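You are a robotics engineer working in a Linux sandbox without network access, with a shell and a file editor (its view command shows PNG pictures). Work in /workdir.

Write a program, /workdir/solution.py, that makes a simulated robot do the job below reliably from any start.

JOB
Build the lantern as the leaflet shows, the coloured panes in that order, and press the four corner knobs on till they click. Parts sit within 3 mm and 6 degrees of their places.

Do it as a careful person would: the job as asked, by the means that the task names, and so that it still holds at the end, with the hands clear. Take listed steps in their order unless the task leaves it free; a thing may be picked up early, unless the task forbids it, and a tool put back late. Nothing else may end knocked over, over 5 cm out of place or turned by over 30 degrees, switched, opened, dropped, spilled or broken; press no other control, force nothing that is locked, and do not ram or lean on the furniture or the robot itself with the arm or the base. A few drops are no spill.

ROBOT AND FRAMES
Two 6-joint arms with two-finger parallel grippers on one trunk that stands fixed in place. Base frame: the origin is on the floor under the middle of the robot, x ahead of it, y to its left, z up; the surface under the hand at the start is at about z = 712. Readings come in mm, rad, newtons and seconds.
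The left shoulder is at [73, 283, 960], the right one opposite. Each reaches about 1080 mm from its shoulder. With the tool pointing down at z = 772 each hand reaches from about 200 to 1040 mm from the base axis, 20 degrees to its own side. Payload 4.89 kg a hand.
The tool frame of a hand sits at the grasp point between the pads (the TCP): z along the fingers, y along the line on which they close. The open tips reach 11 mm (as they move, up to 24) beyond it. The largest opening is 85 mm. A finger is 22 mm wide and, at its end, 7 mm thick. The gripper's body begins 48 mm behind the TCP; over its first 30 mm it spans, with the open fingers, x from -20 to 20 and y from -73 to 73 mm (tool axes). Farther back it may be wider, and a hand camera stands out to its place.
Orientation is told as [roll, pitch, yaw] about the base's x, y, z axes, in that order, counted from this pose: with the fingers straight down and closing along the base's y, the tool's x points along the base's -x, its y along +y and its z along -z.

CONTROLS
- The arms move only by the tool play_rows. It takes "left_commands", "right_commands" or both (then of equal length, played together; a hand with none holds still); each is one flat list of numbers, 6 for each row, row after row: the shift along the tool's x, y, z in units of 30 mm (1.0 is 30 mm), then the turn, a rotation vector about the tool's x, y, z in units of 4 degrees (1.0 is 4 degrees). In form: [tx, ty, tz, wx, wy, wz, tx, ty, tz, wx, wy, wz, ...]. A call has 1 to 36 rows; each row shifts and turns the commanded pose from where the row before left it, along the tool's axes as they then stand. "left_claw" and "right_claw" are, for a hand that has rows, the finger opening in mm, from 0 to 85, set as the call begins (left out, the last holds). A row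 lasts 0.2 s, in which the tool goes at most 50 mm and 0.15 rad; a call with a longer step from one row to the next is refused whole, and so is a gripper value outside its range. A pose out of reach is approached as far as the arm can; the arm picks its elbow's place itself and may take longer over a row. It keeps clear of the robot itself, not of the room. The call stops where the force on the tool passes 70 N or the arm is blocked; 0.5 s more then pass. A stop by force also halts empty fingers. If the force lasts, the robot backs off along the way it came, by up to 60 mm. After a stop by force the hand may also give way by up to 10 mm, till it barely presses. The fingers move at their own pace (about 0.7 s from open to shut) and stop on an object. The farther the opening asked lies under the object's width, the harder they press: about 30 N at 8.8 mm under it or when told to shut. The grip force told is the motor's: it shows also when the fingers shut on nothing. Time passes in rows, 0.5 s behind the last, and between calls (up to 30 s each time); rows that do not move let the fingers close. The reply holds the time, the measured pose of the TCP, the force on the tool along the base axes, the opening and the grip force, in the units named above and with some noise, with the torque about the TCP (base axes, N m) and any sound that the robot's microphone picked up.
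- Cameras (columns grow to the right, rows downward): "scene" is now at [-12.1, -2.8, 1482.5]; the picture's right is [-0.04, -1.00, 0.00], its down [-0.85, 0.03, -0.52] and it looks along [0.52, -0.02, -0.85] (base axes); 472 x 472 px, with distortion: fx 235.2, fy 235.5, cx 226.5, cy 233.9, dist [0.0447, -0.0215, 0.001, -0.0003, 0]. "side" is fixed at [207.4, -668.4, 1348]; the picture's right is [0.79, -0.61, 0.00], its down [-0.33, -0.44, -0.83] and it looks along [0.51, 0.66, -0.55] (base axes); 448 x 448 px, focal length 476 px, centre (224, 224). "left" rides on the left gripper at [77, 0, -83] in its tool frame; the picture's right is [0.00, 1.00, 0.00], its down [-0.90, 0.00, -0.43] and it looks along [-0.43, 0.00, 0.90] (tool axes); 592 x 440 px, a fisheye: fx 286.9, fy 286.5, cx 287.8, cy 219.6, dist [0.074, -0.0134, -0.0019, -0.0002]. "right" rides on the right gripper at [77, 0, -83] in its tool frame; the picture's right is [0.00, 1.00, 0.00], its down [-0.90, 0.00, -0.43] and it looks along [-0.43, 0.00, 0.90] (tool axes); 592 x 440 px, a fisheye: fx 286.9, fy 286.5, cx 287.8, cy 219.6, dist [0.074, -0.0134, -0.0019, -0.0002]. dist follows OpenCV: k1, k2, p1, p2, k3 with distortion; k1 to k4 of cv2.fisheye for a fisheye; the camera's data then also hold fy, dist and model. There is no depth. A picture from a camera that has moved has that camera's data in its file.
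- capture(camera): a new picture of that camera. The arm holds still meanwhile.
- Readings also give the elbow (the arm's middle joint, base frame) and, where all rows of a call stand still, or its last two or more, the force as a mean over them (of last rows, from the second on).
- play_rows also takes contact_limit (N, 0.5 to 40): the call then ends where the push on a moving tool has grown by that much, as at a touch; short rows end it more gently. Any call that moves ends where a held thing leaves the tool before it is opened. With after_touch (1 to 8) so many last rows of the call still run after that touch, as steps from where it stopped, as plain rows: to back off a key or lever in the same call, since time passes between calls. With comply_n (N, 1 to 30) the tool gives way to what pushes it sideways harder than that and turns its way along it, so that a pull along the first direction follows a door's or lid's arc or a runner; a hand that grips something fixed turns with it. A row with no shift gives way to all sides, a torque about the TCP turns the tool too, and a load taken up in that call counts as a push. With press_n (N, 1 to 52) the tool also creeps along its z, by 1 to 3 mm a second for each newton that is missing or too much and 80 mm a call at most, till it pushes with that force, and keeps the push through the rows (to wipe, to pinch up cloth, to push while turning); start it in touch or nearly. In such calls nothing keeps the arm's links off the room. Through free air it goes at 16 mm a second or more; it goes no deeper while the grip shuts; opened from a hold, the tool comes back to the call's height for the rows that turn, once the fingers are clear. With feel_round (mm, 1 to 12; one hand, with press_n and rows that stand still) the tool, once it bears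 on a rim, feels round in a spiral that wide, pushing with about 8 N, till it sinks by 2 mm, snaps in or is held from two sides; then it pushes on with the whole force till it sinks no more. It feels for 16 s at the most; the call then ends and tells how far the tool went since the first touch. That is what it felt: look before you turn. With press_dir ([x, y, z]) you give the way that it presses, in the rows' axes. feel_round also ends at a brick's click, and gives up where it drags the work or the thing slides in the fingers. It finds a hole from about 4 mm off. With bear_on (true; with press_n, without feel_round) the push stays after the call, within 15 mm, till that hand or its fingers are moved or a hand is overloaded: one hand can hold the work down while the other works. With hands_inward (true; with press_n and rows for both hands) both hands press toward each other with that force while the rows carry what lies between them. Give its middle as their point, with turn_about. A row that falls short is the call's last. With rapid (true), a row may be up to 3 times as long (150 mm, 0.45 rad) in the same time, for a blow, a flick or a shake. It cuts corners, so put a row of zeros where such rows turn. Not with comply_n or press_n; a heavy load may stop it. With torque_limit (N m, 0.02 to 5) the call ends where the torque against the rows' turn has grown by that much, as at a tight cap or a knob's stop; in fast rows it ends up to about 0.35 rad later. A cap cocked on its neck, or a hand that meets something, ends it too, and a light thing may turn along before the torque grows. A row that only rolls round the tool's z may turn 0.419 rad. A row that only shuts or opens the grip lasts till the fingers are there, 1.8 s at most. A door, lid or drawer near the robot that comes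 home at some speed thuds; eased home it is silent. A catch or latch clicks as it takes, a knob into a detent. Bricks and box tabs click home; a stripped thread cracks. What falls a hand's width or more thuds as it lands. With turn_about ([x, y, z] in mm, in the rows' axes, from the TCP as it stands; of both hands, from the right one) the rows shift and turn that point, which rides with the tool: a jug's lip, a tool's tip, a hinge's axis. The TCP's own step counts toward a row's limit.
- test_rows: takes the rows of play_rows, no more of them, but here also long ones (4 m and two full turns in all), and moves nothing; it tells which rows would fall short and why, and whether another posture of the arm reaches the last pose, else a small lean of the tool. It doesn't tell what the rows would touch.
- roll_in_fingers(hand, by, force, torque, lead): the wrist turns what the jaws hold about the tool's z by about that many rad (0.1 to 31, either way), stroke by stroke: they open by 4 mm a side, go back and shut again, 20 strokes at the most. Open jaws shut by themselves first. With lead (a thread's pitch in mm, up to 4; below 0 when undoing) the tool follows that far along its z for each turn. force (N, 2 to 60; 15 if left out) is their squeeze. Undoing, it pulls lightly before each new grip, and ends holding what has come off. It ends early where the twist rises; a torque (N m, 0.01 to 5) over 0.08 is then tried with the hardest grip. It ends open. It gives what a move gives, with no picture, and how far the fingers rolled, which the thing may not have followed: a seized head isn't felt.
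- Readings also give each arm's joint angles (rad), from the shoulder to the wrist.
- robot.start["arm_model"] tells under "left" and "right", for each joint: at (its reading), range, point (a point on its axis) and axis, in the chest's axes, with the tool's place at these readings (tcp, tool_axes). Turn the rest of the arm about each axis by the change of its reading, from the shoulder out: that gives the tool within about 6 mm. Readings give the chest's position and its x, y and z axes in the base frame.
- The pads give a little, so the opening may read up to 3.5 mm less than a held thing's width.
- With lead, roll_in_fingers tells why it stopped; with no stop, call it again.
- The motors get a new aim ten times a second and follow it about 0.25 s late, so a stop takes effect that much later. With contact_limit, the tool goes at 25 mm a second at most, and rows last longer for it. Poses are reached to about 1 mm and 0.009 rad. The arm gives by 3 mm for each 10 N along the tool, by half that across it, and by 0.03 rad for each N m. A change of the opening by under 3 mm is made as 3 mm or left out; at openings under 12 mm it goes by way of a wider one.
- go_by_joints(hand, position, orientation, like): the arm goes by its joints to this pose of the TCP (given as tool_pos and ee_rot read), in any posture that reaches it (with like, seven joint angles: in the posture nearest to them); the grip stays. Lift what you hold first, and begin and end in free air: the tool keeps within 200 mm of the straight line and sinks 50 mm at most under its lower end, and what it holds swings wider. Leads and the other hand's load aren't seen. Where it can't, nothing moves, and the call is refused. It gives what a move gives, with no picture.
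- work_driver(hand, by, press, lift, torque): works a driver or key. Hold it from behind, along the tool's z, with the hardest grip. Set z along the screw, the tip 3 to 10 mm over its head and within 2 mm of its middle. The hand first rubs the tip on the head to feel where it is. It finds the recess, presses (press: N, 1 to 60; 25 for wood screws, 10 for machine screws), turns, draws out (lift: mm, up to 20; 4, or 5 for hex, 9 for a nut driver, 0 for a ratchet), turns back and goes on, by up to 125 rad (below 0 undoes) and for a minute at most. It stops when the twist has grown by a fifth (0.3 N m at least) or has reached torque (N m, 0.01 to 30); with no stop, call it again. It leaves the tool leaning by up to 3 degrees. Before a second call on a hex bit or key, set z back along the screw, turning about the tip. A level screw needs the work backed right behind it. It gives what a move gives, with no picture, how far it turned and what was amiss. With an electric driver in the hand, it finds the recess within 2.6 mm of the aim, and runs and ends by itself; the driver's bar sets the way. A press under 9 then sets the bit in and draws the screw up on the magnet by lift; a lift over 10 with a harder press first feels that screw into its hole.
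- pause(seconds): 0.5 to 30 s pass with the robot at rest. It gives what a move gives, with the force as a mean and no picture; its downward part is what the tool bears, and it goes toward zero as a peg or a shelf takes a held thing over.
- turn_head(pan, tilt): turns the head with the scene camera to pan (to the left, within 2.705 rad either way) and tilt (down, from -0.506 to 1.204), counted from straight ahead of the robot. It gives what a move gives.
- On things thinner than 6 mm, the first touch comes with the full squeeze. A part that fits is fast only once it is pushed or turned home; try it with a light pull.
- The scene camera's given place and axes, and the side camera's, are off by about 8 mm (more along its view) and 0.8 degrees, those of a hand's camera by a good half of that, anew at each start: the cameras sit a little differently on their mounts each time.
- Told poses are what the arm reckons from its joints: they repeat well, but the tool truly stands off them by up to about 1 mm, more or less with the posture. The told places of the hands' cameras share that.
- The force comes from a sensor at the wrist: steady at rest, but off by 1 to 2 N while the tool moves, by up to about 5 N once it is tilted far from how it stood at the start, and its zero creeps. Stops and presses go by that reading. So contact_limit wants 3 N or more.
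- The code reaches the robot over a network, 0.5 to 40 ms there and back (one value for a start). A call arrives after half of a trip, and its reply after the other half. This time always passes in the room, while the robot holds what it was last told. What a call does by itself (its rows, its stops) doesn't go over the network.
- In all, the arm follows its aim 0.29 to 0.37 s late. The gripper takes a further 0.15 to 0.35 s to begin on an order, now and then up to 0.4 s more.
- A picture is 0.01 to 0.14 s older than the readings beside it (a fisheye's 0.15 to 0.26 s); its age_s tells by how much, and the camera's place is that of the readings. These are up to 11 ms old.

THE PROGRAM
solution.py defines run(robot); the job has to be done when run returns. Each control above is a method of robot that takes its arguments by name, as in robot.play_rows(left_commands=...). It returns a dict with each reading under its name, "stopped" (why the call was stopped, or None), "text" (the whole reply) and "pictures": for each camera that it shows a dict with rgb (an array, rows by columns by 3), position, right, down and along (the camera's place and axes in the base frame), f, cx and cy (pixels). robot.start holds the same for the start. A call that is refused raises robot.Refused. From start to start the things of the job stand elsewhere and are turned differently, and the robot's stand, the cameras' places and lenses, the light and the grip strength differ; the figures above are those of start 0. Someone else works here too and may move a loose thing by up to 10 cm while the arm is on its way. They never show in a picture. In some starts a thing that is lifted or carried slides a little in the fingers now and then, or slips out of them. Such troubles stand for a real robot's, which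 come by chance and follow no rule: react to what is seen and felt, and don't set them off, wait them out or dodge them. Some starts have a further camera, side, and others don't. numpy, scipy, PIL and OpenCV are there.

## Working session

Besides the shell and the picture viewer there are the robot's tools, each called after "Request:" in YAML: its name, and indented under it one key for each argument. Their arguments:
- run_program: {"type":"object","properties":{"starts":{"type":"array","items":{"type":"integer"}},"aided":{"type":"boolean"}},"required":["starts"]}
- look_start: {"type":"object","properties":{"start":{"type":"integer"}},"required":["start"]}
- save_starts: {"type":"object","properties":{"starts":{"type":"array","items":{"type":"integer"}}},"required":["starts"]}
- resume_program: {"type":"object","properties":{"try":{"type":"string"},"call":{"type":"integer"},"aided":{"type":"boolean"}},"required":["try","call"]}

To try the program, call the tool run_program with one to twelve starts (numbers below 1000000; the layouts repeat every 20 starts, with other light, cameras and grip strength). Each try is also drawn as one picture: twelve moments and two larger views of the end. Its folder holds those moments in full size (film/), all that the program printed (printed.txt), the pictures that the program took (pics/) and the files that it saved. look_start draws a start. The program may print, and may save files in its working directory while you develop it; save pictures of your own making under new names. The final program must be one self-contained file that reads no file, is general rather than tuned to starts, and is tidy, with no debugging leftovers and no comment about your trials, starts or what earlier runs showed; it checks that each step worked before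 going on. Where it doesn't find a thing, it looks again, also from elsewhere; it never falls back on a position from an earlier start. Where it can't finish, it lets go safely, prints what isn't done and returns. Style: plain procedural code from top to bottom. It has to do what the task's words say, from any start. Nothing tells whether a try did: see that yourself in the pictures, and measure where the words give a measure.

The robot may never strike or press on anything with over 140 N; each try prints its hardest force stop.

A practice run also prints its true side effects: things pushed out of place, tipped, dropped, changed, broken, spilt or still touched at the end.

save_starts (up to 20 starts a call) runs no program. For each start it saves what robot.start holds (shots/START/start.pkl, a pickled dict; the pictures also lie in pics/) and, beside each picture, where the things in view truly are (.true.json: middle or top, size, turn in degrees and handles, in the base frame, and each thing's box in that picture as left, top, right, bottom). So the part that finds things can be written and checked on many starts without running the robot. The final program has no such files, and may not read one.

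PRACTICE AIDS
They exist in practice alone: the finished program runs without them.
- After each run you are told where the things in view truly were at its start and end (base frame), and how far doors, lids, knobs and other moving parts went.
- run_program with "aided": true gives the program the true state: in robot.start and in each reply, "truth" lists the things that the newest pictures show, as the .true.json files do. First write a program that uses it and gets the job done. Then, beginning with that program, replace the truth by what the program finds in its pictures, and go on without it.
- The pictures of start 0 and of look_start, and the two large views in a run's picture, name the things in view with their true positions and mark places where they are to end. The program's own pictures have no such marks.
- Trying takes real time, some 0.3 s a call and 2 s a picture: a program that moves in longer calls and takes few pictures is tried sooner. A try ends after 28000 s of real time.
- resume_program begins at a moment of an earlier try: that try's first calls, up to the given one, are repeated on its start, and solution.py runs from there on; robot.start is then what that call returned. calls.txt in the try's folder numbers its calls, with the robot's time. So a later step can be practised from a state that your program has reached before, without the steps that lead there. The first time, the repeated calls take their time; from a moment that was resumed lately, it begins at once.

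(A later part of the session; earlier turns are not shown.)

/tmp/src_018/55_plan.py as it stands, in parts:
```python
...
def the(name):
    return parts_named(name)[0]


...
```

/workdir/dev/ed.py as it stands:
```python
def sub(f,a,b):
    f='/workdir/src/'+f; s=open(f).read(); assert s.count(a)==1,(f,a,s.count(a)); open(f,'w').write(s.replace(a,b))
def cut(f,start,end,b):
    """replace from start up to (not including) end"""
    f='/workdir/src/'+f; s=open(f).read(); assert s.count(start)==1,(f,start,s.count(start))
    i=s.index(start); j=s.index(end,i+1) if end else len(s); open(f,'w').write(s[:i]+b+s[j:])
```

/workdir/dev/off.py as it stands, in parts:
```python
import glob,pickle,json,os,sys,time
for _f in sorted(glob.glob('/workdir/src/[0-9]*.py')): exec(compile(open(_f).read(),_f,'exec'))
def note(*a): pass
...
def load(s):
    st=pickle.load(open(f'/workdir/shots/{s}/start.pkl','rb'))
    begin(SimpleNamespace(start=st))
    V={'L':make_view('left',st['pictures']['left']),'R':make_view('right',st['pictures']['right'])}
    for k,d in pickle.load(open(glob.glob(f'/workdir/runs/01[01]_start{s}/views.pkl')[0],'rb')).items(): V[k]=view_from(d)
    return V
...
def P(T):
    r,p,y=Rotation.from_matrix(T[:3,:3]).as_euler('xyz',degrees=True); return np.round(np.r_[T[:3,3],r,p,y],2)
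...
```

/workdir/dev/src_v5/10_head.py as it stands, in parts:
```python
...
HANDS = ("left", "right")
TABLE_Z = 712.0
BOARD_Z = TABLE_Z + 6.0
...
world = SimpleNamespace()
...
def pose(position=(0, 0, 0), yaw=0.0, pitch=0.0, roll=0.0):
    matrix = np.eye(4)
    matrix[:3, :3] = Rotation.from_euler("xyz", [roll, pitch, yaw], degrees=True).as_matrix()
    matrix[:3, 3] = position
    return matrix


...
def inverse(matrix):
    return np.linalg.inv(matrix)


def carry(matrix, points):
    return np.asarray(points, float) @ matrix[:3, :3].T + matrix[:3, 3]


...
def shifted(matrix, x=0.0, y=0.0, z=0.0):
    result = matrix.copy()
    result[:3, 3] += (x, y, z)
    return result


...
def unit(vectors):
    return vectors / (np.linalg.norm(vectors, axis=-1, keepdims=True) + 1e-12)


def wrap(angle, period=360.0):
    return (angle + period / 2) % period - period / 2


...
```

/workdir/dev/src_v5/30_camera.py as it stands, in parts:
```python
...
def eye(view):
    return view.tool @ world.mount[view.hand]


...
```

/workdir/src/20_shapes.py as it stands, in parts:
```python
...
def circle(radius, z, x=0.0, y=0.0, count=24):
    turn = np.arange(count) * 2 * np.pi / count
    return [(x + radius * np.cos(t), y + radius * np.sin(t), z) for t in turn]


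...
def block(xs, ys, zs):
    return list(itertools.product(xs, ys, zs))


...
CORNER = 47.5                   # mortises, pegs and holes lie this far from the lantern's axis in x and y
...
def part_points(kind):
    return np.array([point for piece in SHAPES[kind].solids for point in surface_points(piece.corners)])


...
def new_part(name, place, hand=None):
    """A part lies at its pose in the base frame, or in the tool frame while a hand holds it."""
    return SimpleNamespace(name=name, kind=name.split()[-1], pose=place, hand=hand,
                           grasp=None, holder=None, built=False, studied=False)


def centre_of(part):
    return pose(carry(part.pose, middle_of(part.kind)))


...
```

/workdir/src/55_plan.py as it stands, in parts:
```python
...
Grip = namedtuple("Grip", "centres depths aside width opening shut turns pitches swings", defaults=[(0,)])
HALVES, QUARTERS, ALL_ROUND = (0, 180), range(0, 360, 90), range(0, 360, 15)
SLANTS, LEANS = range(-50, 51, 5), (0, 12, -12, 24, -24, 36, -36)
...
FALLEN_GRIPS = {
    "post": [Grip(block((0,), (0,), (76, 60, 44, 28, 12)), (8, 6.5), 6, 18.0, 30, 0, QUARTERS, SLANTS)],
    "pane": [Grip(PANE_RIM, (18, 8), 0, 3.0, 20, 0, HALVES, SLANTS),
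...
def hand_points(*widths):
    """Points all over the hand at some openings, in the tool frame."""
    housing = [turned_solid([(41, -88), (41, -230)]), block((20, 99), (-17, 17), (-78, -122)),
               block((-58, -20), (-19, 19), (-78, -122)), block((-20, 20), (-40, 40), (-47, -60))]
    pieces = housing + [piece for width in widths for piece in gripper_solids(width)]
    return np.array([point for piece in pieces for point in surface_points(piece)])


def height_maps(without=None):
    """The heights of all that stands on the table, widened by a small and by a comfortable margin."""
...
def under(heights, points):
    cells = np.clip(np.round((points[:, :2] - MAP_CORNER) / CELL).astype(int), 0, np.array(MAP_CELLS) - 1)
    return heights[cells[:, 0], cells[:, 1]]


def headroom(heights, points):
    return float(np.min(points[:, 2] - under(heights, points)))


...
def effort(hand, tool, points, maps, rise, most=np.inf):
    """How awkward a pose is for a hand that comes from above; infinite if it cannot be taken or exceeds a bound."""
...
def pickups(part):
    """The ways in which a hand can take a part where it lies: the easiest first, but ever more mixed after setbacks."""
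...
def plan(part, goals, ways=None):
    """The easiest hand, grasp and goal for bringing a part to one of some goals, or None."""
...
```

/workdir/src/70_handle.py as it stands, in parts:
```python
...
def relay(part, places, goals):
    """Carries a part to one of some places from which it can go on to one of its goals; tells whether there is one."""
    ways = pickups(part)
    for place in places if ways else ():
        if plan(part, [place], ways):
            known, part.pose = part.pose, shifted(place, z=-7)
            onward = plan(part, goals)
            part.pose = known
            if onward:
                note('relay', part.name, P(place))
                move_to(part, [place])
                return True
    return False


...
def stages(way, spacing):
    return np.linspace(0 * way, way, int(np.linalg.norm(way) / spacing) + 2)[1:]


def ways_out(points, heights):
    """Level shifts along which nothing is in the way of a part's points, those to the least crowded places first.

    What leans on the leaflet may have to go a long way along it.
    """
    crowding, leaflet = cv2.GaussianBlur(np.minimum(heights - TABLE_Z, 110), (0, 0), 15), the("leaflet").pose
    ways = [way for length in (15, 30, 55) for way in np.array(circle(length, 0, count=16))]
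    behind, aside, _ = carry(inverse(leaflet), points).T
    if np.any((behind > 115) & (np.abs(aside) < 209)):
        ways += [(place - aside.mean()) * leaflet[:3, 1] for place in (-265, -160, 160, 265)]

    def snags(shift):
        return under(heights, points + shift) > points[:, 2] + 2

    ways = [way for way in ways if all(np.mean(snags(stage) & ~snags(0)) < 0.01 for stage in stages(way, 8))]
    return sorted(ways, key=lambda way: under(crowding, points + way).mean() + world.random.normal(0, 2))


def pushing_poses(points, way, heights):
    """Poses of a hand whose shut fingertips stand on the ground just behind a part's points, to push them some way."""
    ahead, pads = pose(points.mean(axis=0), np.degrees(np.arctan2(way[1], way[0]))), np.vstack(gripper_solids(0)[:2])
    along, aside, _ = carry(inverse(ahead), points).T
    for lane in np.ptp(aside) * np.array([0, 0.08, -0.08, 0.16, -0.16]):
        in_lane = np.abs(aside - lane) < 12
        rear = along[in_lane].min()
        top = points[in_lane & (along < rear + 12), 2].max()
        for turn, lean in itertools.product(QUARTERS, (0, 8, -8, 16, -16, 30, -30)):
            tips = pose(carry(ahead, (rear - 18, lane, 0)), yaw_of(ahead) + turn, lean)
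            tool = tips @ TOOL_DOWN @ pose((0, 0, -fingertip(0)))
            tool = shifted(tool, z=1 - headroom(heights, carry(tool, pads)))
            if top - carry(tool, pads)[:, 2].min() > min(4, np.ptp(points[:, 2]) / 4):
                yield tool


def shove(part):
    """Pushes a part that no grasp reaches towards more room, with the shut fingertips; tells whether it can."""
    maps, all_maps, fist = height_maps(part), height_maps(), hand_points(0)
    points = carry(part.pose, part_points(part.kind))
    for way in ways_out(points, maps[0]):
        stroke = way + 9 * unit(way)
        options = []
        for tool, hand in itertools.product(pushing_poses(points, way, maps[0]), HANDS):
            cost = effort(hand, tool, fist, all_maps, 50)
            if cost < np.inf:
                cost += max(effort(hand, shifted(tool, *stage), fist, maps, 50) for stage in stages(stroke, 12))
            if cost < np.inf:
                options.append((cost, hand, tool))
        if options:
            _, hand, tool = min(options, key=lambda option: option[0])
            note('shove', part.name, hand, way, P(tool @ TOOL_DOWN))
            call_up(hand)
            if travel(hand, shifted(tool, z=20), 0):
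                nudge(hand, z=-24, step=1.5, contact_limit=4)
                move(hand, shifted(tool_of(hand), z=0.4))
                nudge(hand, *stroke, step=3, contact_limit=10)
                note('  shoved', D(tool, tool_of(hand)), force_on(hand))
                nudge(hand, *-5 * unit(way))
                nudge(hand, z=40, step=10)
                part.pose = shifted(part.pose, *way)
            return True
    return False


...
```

```bash
cd /workdir && cat > /tmp/w3.py <<'P'
exec(open('/workdir/dev/off.py').read())
st,found=pickle.load(open('/tmp/w143.pkl','rb')); vars(world).update(st)
for f in found[:2]+found[3:4]:
    p=new_part('post',f); world.parts.append(p)
    maps,all_maps,fist=height_maps(p),height_maps(),hand_points(0); points=carry(p.pose,part_points('post'))
    crowding=cv2.GaussianBlur(np.minimum(maps[0]-TABLE_Z,110),(0,0),15)
    print('AT',P(centre_of(p))[:3])
    for way in ways_out(points,maps[0])[:14]:
        stroke=way+9*unit(way); n=m=k=0; best=0
        for tool,hand in itertools.product(pushing_poses(points,way,maps[0]),HANDS):
            n+=1
            if effort(hand,tool,fist,all_maps,50)<np.inf:
                m+=1; ok=list(itertools.takewhile(lambda s:effort(hand,shifted(tool,*s),fist,maps,50)<np.inf,stages(stroke,6)))
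                best=max(best,np.linalg.norm(ok[-1]) if ok else 0)
        p.pose=shifted(f,*way); g=len(pickups(p)); p.pose=f
        print('  ',way.round()[:2],round(float(under(crowding,points+way).mean()),1),n,m,'stroke',round(best),'of',round(np.linalg.norm(stroke)),'pickups after',g)
    for dy in (-120,-100,-80,-60,20,30,40,60,80):
        p.pose=shifted(f,y=dy); print(dy,len(pickups(p)),round(float(under(crowding,points+(0,dy,0)).mean()),1),end=' | ')
    print(); world.parts.remove(p)
P
time python3 /tmp/w3.py
```

```text
AT [ 837.32 -155.77  726.19]
   [ -0. -30.] 19.8 280 78 stroke 39 of 39 pickups after 0
   [ -0. -15.] 19.6 280 78 stroke 24 of 24 pickups after 0
   [  6. -14.] 20.9 272 50 stroke 24 of 24 pickups after 0
   [ 11. -28.] 23.0 272 50 stroke 39 of 39 pickups after 0
   [ 6. 14.] 20.3 4 0 stroke 0 of 24 pickups after 0
   [11. 11.] 22.2 0 0 stroke 0 of 24 pickups after 0
   [ 11. -11.] 22.5 108 9 stroke 12 of 24 pickups after 0
   [14.  6.] 23.8 0 0 stroke 0 of 24 pickups after 0
   [11. 28.] 22.1 4 0 stroke 0 of 39 pickups after 0
   [14. -6.] 23.9 16 2 stroke 0 of 24 pickups after 0
-120 12 18.3 | -100 0 17.8 | -80 0 18.1 | -60 0 19.0 | 20 0 18.7 | 30 0 18.3 | 40 0 17.8 | 60 1 16.5 | 80 20 14.8 | Traceback (most recent call last):
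  File "/tmp/w3.py", line 19, in <module>
    print(); world.parts.remove(p)
             ~~~~~~~~~~~~~~~~~~^^^
ValueError: The truth value of an array with more than one element is ambiguous. Use a.any() or a.all()

real	0m10.310s
user	0m10.004s
sys	0m0.199s
```

```bash
cd /workdir && cp -r src dev/src_v6 && python3 - <<'P'
exec(open('dev/ed.py').read())
sub('55_plan.py','''(76, 60, 44, 28, 12)), (8, 6.5), 6, 18.0, 30, 0, QUARTERS, SLANTS)],''','''(76, 60, 44, 28, 12)), (8, 6.5), 6, 18.0, 30, 0, QUARTERS, SLANTS),
             Grip(block((0,), (0,), (90, 2)), (7, 4), 0, 18.0, 25, 0, QUARTERS, SLANTS)],''')
cut('70_handle.py','def ways_out(','def pushing_poses(','''def pickups_at(part, place):
    known, part.pose = part.pose, place
    ways = pickups(part)
    part.pose = known
    return ways


def ways_out(part, heights):
    """Level shifts along which nothing is in a part's way, those to roomy places where it can be taken first.

    It may slide along other things. What leans on the leaflet may have to go a long way along it.
    """
    points, leaflet = carry(part.pose, part_points(part.kind)), the("leaflet").pose
    crowding, bare = cv2.GaussianBlur(np.minimum(heights - TABLE_Z, 110), (0, 0), 15), cv2.erode(heights, np.ones((5, 5)))
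    ways = [way for length in (15, 30, 55, 85) for way in np.array(circle(length, 0, count=16))]
    behind, aside, _ = carry(inverse(leaflet), points).T
    if np.any((behind > 115) & (np.abs(aside) < 209)):
        ways += [(place - aside.mean()) * leaflet[:3, 1] for place in (-265, -160, 160, 265)]

    def snags(shift):
        return under(bare, points + shift) > points[:, 2] + 2

    def drawback(way):
        freedom = min(12, len(pickups_at(part, shifted(part.pose, *way))))
        return under(crowding, points + way).mean() - freedom + world.random.normal(0, 2)

    ways = [way for way in ways if all(np.mean(snags(stage) & ~snags(0)) < 0.01 for stage in stages(way, 8))]
    return sorted(ways, key=drawback)


''')
sub('70_handle.py','for way in ways_out(points, maps[0]):','for way in ways_out(part, maps[0]):')
sub('70_handle.py','''            known, part.pose = part.pose, shifted(place, z=-7)
            onward = plan(part, goals)
            part.pose = known
''','''            known, part.pose = part.pose, shifted(place, z=-7)
            onward = plan(part, goals)
            part.pose = known
''')
P
cat > /tmp/w4.py <<'P'
import sys
src=sys.argv[1]; seed=int(sys.argv[2])
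exec(open('/workdir/dev/off.py').read().replace("/workdir/src/",f"/workdir/{src}/"))
st,found=pickle.load(open('/tmp/w143.pkl','rb')); vars(world).update(st)
world.parts=[p for p in world.parts if p.kind!='post']; base=the('base'); parts0=list(world.parts)
call_up=lambda h:None; travel=lambda *a,**k:True; nudge=move=lambda *a,**k:True; tool_of=lambda h:np.eye(4); force_on=lambda h:0
rng=np.random.default_rng(seed); res=[]
cases=[(1,f) for f in found[:6]] if seed==0 else []
while len(cases)<6:
    nb=rng.integers(0,4); c=base.pose[:3,3]+(rng.uniform(70,100),rng.uniform(-90,90),0); c[2]=BOARD_Z+9
    f=pose(c,rng.choice([0,180])+rng.normal(0,14),0,90)@pose((0,0,-48),rng.choice(4)*90)
    p=new_part('post',f); h=cv2.erode(height_maps()[0],np.ones((3,3))); pts=carry(f,part_points('post'))
    if headroom(h,pts)>-0.6: cases.append((nb,f))
for nb,f in cases:
    world.parts=list(parts0)
    for x,y in [(1,1),(1,-1),(-1,1)][:nb]:
        q=new_part('post',base.pose@pose((x*CORNER,y*CORNER,0))); q.built=True; world.parts.append(q)
    p=new_part('post',f.copy()); world.parts.append(p); trail=[]; t=time.time()
    for i in range(5):
        n=len(pickups(p))
        if n: break
        a=p.pose[:3,3].copy()
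        if not shove(p): trail.append('none'); break
        trail.append((p.pose[:3,3]-a)[:2].round().tolist())
    print(src,nb,(centre_of(new_part('post',f))[:2,3]-base.pose[:2,3]).round(),round(wrap(np.degrees(np.arctan2(f[0,2],f[1,2])),180)),'OK' if n else 'STUCK',n,trail,round(time.time()-t),flush=True)
P
nproc; for s in 0 1 2 3; do (python3 /tmp/w4.py src $s > /tmp/n$s.txt 2>&1 &) ; (python3 /tmp/w4.py dev/src_v6 $s > /tmp/o$s.txt 2>&1 &) ; done; sleep 200; cat /tmp/o[0-3].txt /tmp/n[0-3].txt
```

```text
2
dev/src_v6 1 [83. 44.] 1 STUCK 0 [[0.0, -30.0], [0.0, 15.0], [0.0, -15.0], [0.0, 15.0], [0.0, -15.0]] 21
dev/src_v6 1 [83. 12.] 0 STUCK 0 ['none'] 4
dev/src_v6 1 [86. 31.] 5 STUCK 0 [[0.0, -15.0], [0.0, 30.0], [0.0, 30.0], [0.0, -55.0], [0.0, 30.0]] 17
dev/src_v6 1 [87. 58.] 12 STUCK 0 [[0.0, -30.0], [0.0, 15.0], [0.0, -30.0], [0.0, 15.0], [0.0, -15.0]] 14
dev/src_v6 1 [87. 49.] 15 STUCK 0 [[0.0, 15.0], [0.0, -15.0], [0.0, 15.0], [0.0, -15.0], [0.0, 15.0]] 10
dev/src_v6 1 [87. 27.] 17 STUCK 0 [[0.0, 15.0], [0.0, -15.0], [0.0, 30.0], [0.0, -30.0], [0.0, 15.0]] 9
dev/src_v6 1 [83. 58.] -5 OK 60 [] 3
dev/src_v6 0 [89. 49.] -9 OK 28 [[0.0, 55.0]] 8
dev/src_v6 1 [86. -8.] -2 STUCK 0 [[0.0, 55.0], [0.0, 15.0], [0.0, 30.0], [0.0, -15.0], [0.0, -30.0]] 23
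dev/src_v6 2 [85. 46.] 7 STUCK 0 [[0.0, -30.0], 'none'] 7
dev/src_v6 3 [90. 52.] -10 STUCK 0 [[0.0, -55.0], 'none'] 10
dev/src_v6 3 [ 84. -40.] -4 STUCK 0 ['none'] 3
dev/src_v6 2 [ 92. -56.] -4 STUCK 0 [[0.0, -15.0], 'none'] 8
dev/src_v6 0 [ 87. -62.] 5 STUCK 0 ['none'] 3
dev/src_v6 2 [83. 24.] 9 STUCK 0 ['none'] 3
dev/src_v6 3 [90. 63.] -4 OK 13 [[0.0, 15.0], [-6.0, -14.0]] 9
dev/src_v6 2 [88. 66.] 6 STUCK 0 [[0.0, -55.0], [0.0, -15.0], 'none'] 12
dev/src_v6 3 [88. 59.] 8 STUCK 0 [[0.0, 15.0], [0.0, 15.0], [0.0, -30.0], [0.0, 30.0], [0.0, -30.0]] 18
dev/src_v6 0 [82.  3.] 4 STUCK 0 [[0.0, 30.0], [0.0, -15.0], [0.0, 15.0], [0.0, -15.0], [0.0, -15.0]] 19
dev/src_v6 2 [92. 83.] 3 STUCK 0 [[0.0, -15.0], [0.0, 15.0], [0.0, -15.0], [0.0, -55.0], [0.0, -15.0]] 19
dev/src_v6 2 [90. 58.] 0 STUCK 0 [[0.0, 30.0], [0.0, -30.0], [0.0, -15.0], [0.0, -15.0], [0.0, -15.0]] 19
dev/src_v6 3 [89. 20.] 7 STUCK 0 [[0.0, -15.0], 'none'] 8
dev/src_v6 0 [86. 38.] 11 STUCK 0 [[0.0, 30.0], [0.0, -15.0], [0.0, -15.0], [0.0, 15.0], [0.0, 15.0]] 11
dev/src_v6 2 [88. 30.] 4 STUCK 0 [[0.0, -30.0], 'none'] 5
src 1 [83. 44.] 1 OK 32 [] 4
src 1 [83. 12.] 0 OK 42 [[0.0, 55.0]] 56
src 1 [86. 31.] 5 STUCK 0 [[0.0, 55.0], [0.0, 15.0], [0.0, -55.0], [0.0, -30.0], [-6.0, 14.0]] 120
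src 1 [83. 58.] -5 OK 128 [] 5
src 0 [89. 49.] -9 OK 79 [] 4
src 1 [86. -8.] -2 OK 36 [[0.0, 55.0]] 51
src 2 [85. 46.] 7 STUCK 0 [[0.0, -15.0], [0.0, -15.0], [0.0, -15.0], 'none'] 91
src 3 [90. 52.] -10 OK 70 [] 1
src 3 [ 84. -40.] -4 STUCK 0 ['none'] 24
src 2 [ 92. -56.] -4 STUCK 0 [[0.0, -30.0], 'none'] 74
src 0 [ 87. -62.] 5 OK 10 [] 2
src 2 [83. 24.] 9 STUCK 0 [[0.0, -15.0], 'none'] 27
src 3 [90. 63.] -4 OK 8 [] 2
src 2 [88. 66.] 6 STUCK 0 [[0.0, -55.0], [0.0, -15.0], 'none'] 49
src 0 [82.  3.] 4 OK 28 [[0.0, 55.0]] 44
src 2 [92. 83.] 3 STUCK 0 [[0.0, -15.0], [0.0, 15.0], [0.0, -30.0], [0.0, -15.0], [0.0, -15.0]] 123
```

```bash
cd /workdir && md5sum solution.py dev/final_v6.py && ls src dev | head -80 && diff -r src dev/src_v6
```

```text
8ca032d666b765e3eccae4303ee353dd  solution.py
8ca032d666b765e3eccae4303ee353dd  dev/final_v6.py
dev:
build.sh
col1.py
col2.py
corr0_left.npy
corr0_right.npy
devlib.py
droptest.py
ed.py
exp1.py
exp2.py
exp20.py
exp3.py
exp4.py
exp5.py
exp6.py
exp7.py
exp8.py
explib.py
f.sh
final.py
final_v1.py
final_v2.py
final_v3.py
final_v4.py
final_v5.py
final_v6.py
hook.py
inject.py
mc.py
mont.py
mounts.pkl
mounts2.pkl
o1.py
o10.py
o11.py
o12.py
o13.py
o14.py
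o15.py
o16.py
o17.py
o18.py
o19.py
o2.py
o20.py
o21.py
o22.py
o23.py
o24.py
o25.py
o26.py
o27.py
o28.py
o29.py
o3.py
o30.py
o31.py
o4.py
o5.py
o6.py
o7.py
o8.py
o9.py
off.py
probes.py
replay.py
resume.sh
resume2.sh
resume3.sh
src_v4
src_v5
src_v6
sum.py
t1.py
t2.py
t3.py
t4.py
t5.py
vis.py
diff -r src/55_plan.py dev/src_v6/55_plan.py
23,24c23
<     "post": [Grip(block((0,), (0,), (76, 60, 44, 28, 12)), (8, 6.5), 6, 18.0, 30, 0, QUARTERS, SLANTS),
<              Grip(block((0,), (0,), (90, 2)), (7, 4), 0, 18.0, 25, 0, QUARTERS, SLANTS)],
---
>     "post": [Grip(block((0,), (0,), (76, 60, 44, 28, 12)), (8, 6.5), 6, 18.0, 30, 0, QUARTERS, SLANTS)],
diff -r src/70_handle.py dev/src_v6/70_handle.py
370,374c370,371
< def pickups_at(part, place):
<     known, part.pose = part.pose, place
<     ways = pickups(part)
<     part.pose = known
<     return ways
---
> def ways_out(points, heights):
>     """Level shifts along which nothing is in the way of a part's points, those to the least crowded places first.
376,380c373
< 
< def ways_out(part, heights):
<     """Level shifts along which nothing is in a part's way, those to roomy places where it can be taken first.
< 
<     It may slide along other things. What leans on the leaflet may have to go a long way along it.
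---
>     What leans on the leaflet may have to go a long way along it.
382,384c375,376
<     points, leaflet = carry(part.pose, part_points(part.kind)), the("leaflet").pose
<     crowding, bare = cv2.GaussianBlur(np.minimum(heights - TABLE_Z, 110), (0, 0), 15), cv2.erode(heights, np.ones((5, 5)))
<     ways = [way for length in (15, 30, 55, 85) for way in np.array(circle(length, 0, count=16))]
---
>     crowding, leaflet = cv2.GaussianBlur(np.minimum(heights - TABLE_Z, 110), (0, 0), 15), the("leaflet").pose
>     ways = [way for length in (15, 30, 55) for way in np.array(circle(length, 0, count=16))]
390,394c382
<         return under(bare, points + shift) > points[:, 2] + 2
< 
<     def drawback(way):
<         freedom = min(12, len(pickups_at(part, shifted(part.pose, *way))))
<         return under(crowding, points + way).mean() - freedom + world.random.normal(0, 2)
---
>         return under(heights, points + shift) > points[:, 2] + 2
397c385
<     return sorted(ways, key=drawback)
---
>     return sorted(ways, key=lambda way: under(crowding, points + way).mean() + world.random.normal(0, 2))
420c408
<     for way in ways_out(part, maps[0]):
---
>     for way in ways_out(points, maps[0]):
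```

Request:
save_starts:
  starts: [0]

```text
shots/0: start.pkl, pics/000_scene.true.json, pics/000_right.true.json, pics/000_left.true.json, pics/000_side.true.json
```

```bash
cd /workdir && ls runs | tail -12 && for d in runs/074_*; do echo "== $d"; cat $d/printed.txt | head -12; wc -l $d/calls.txt; done
```

```text
072_start234
072_start236
074_start140
074_start141
074_start142
074_start143
074_start144
074_start145
074_start146
074_start147
074_start148
074_start149
== runs/074_start140
The lantern is built.
448 runs/074_start140/calls.txt
== runs/074_start141
The lantern is built.
454 runs/074_start141/calls.txt
== runs/074_start142
The lantern is built.
486 runs/074_start142/calls.txt
== runs/074_start143
Stopped: a post would not go into its place
Not built in: 1 x frame, 1 x blue pane, 1 x green pane, 1 x yellow pane, 1 x red pane, 3 x post, 1 x roof, 1 x light, 4 x knob
384 runs/074_start143/calls.txt
== runs/074_start144
The lantern is built.
470 runs/074_start144/calls.txt
== runs/074_start145
The lantern is built.
442 runs/074_start145/calls.txt
== runs/074_start146
The lantern is built.
471 runs/074_start146/calls.txt
== runs/074_start147
The lantern is built.
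461 runs/074_start147/calls.txt
== runs/074_start148
The lantern is built.
446 runs/074_start148/calls.txt
== runs/074_start149
The lantern is built.
454 runs/074_start149/calls.txt
```

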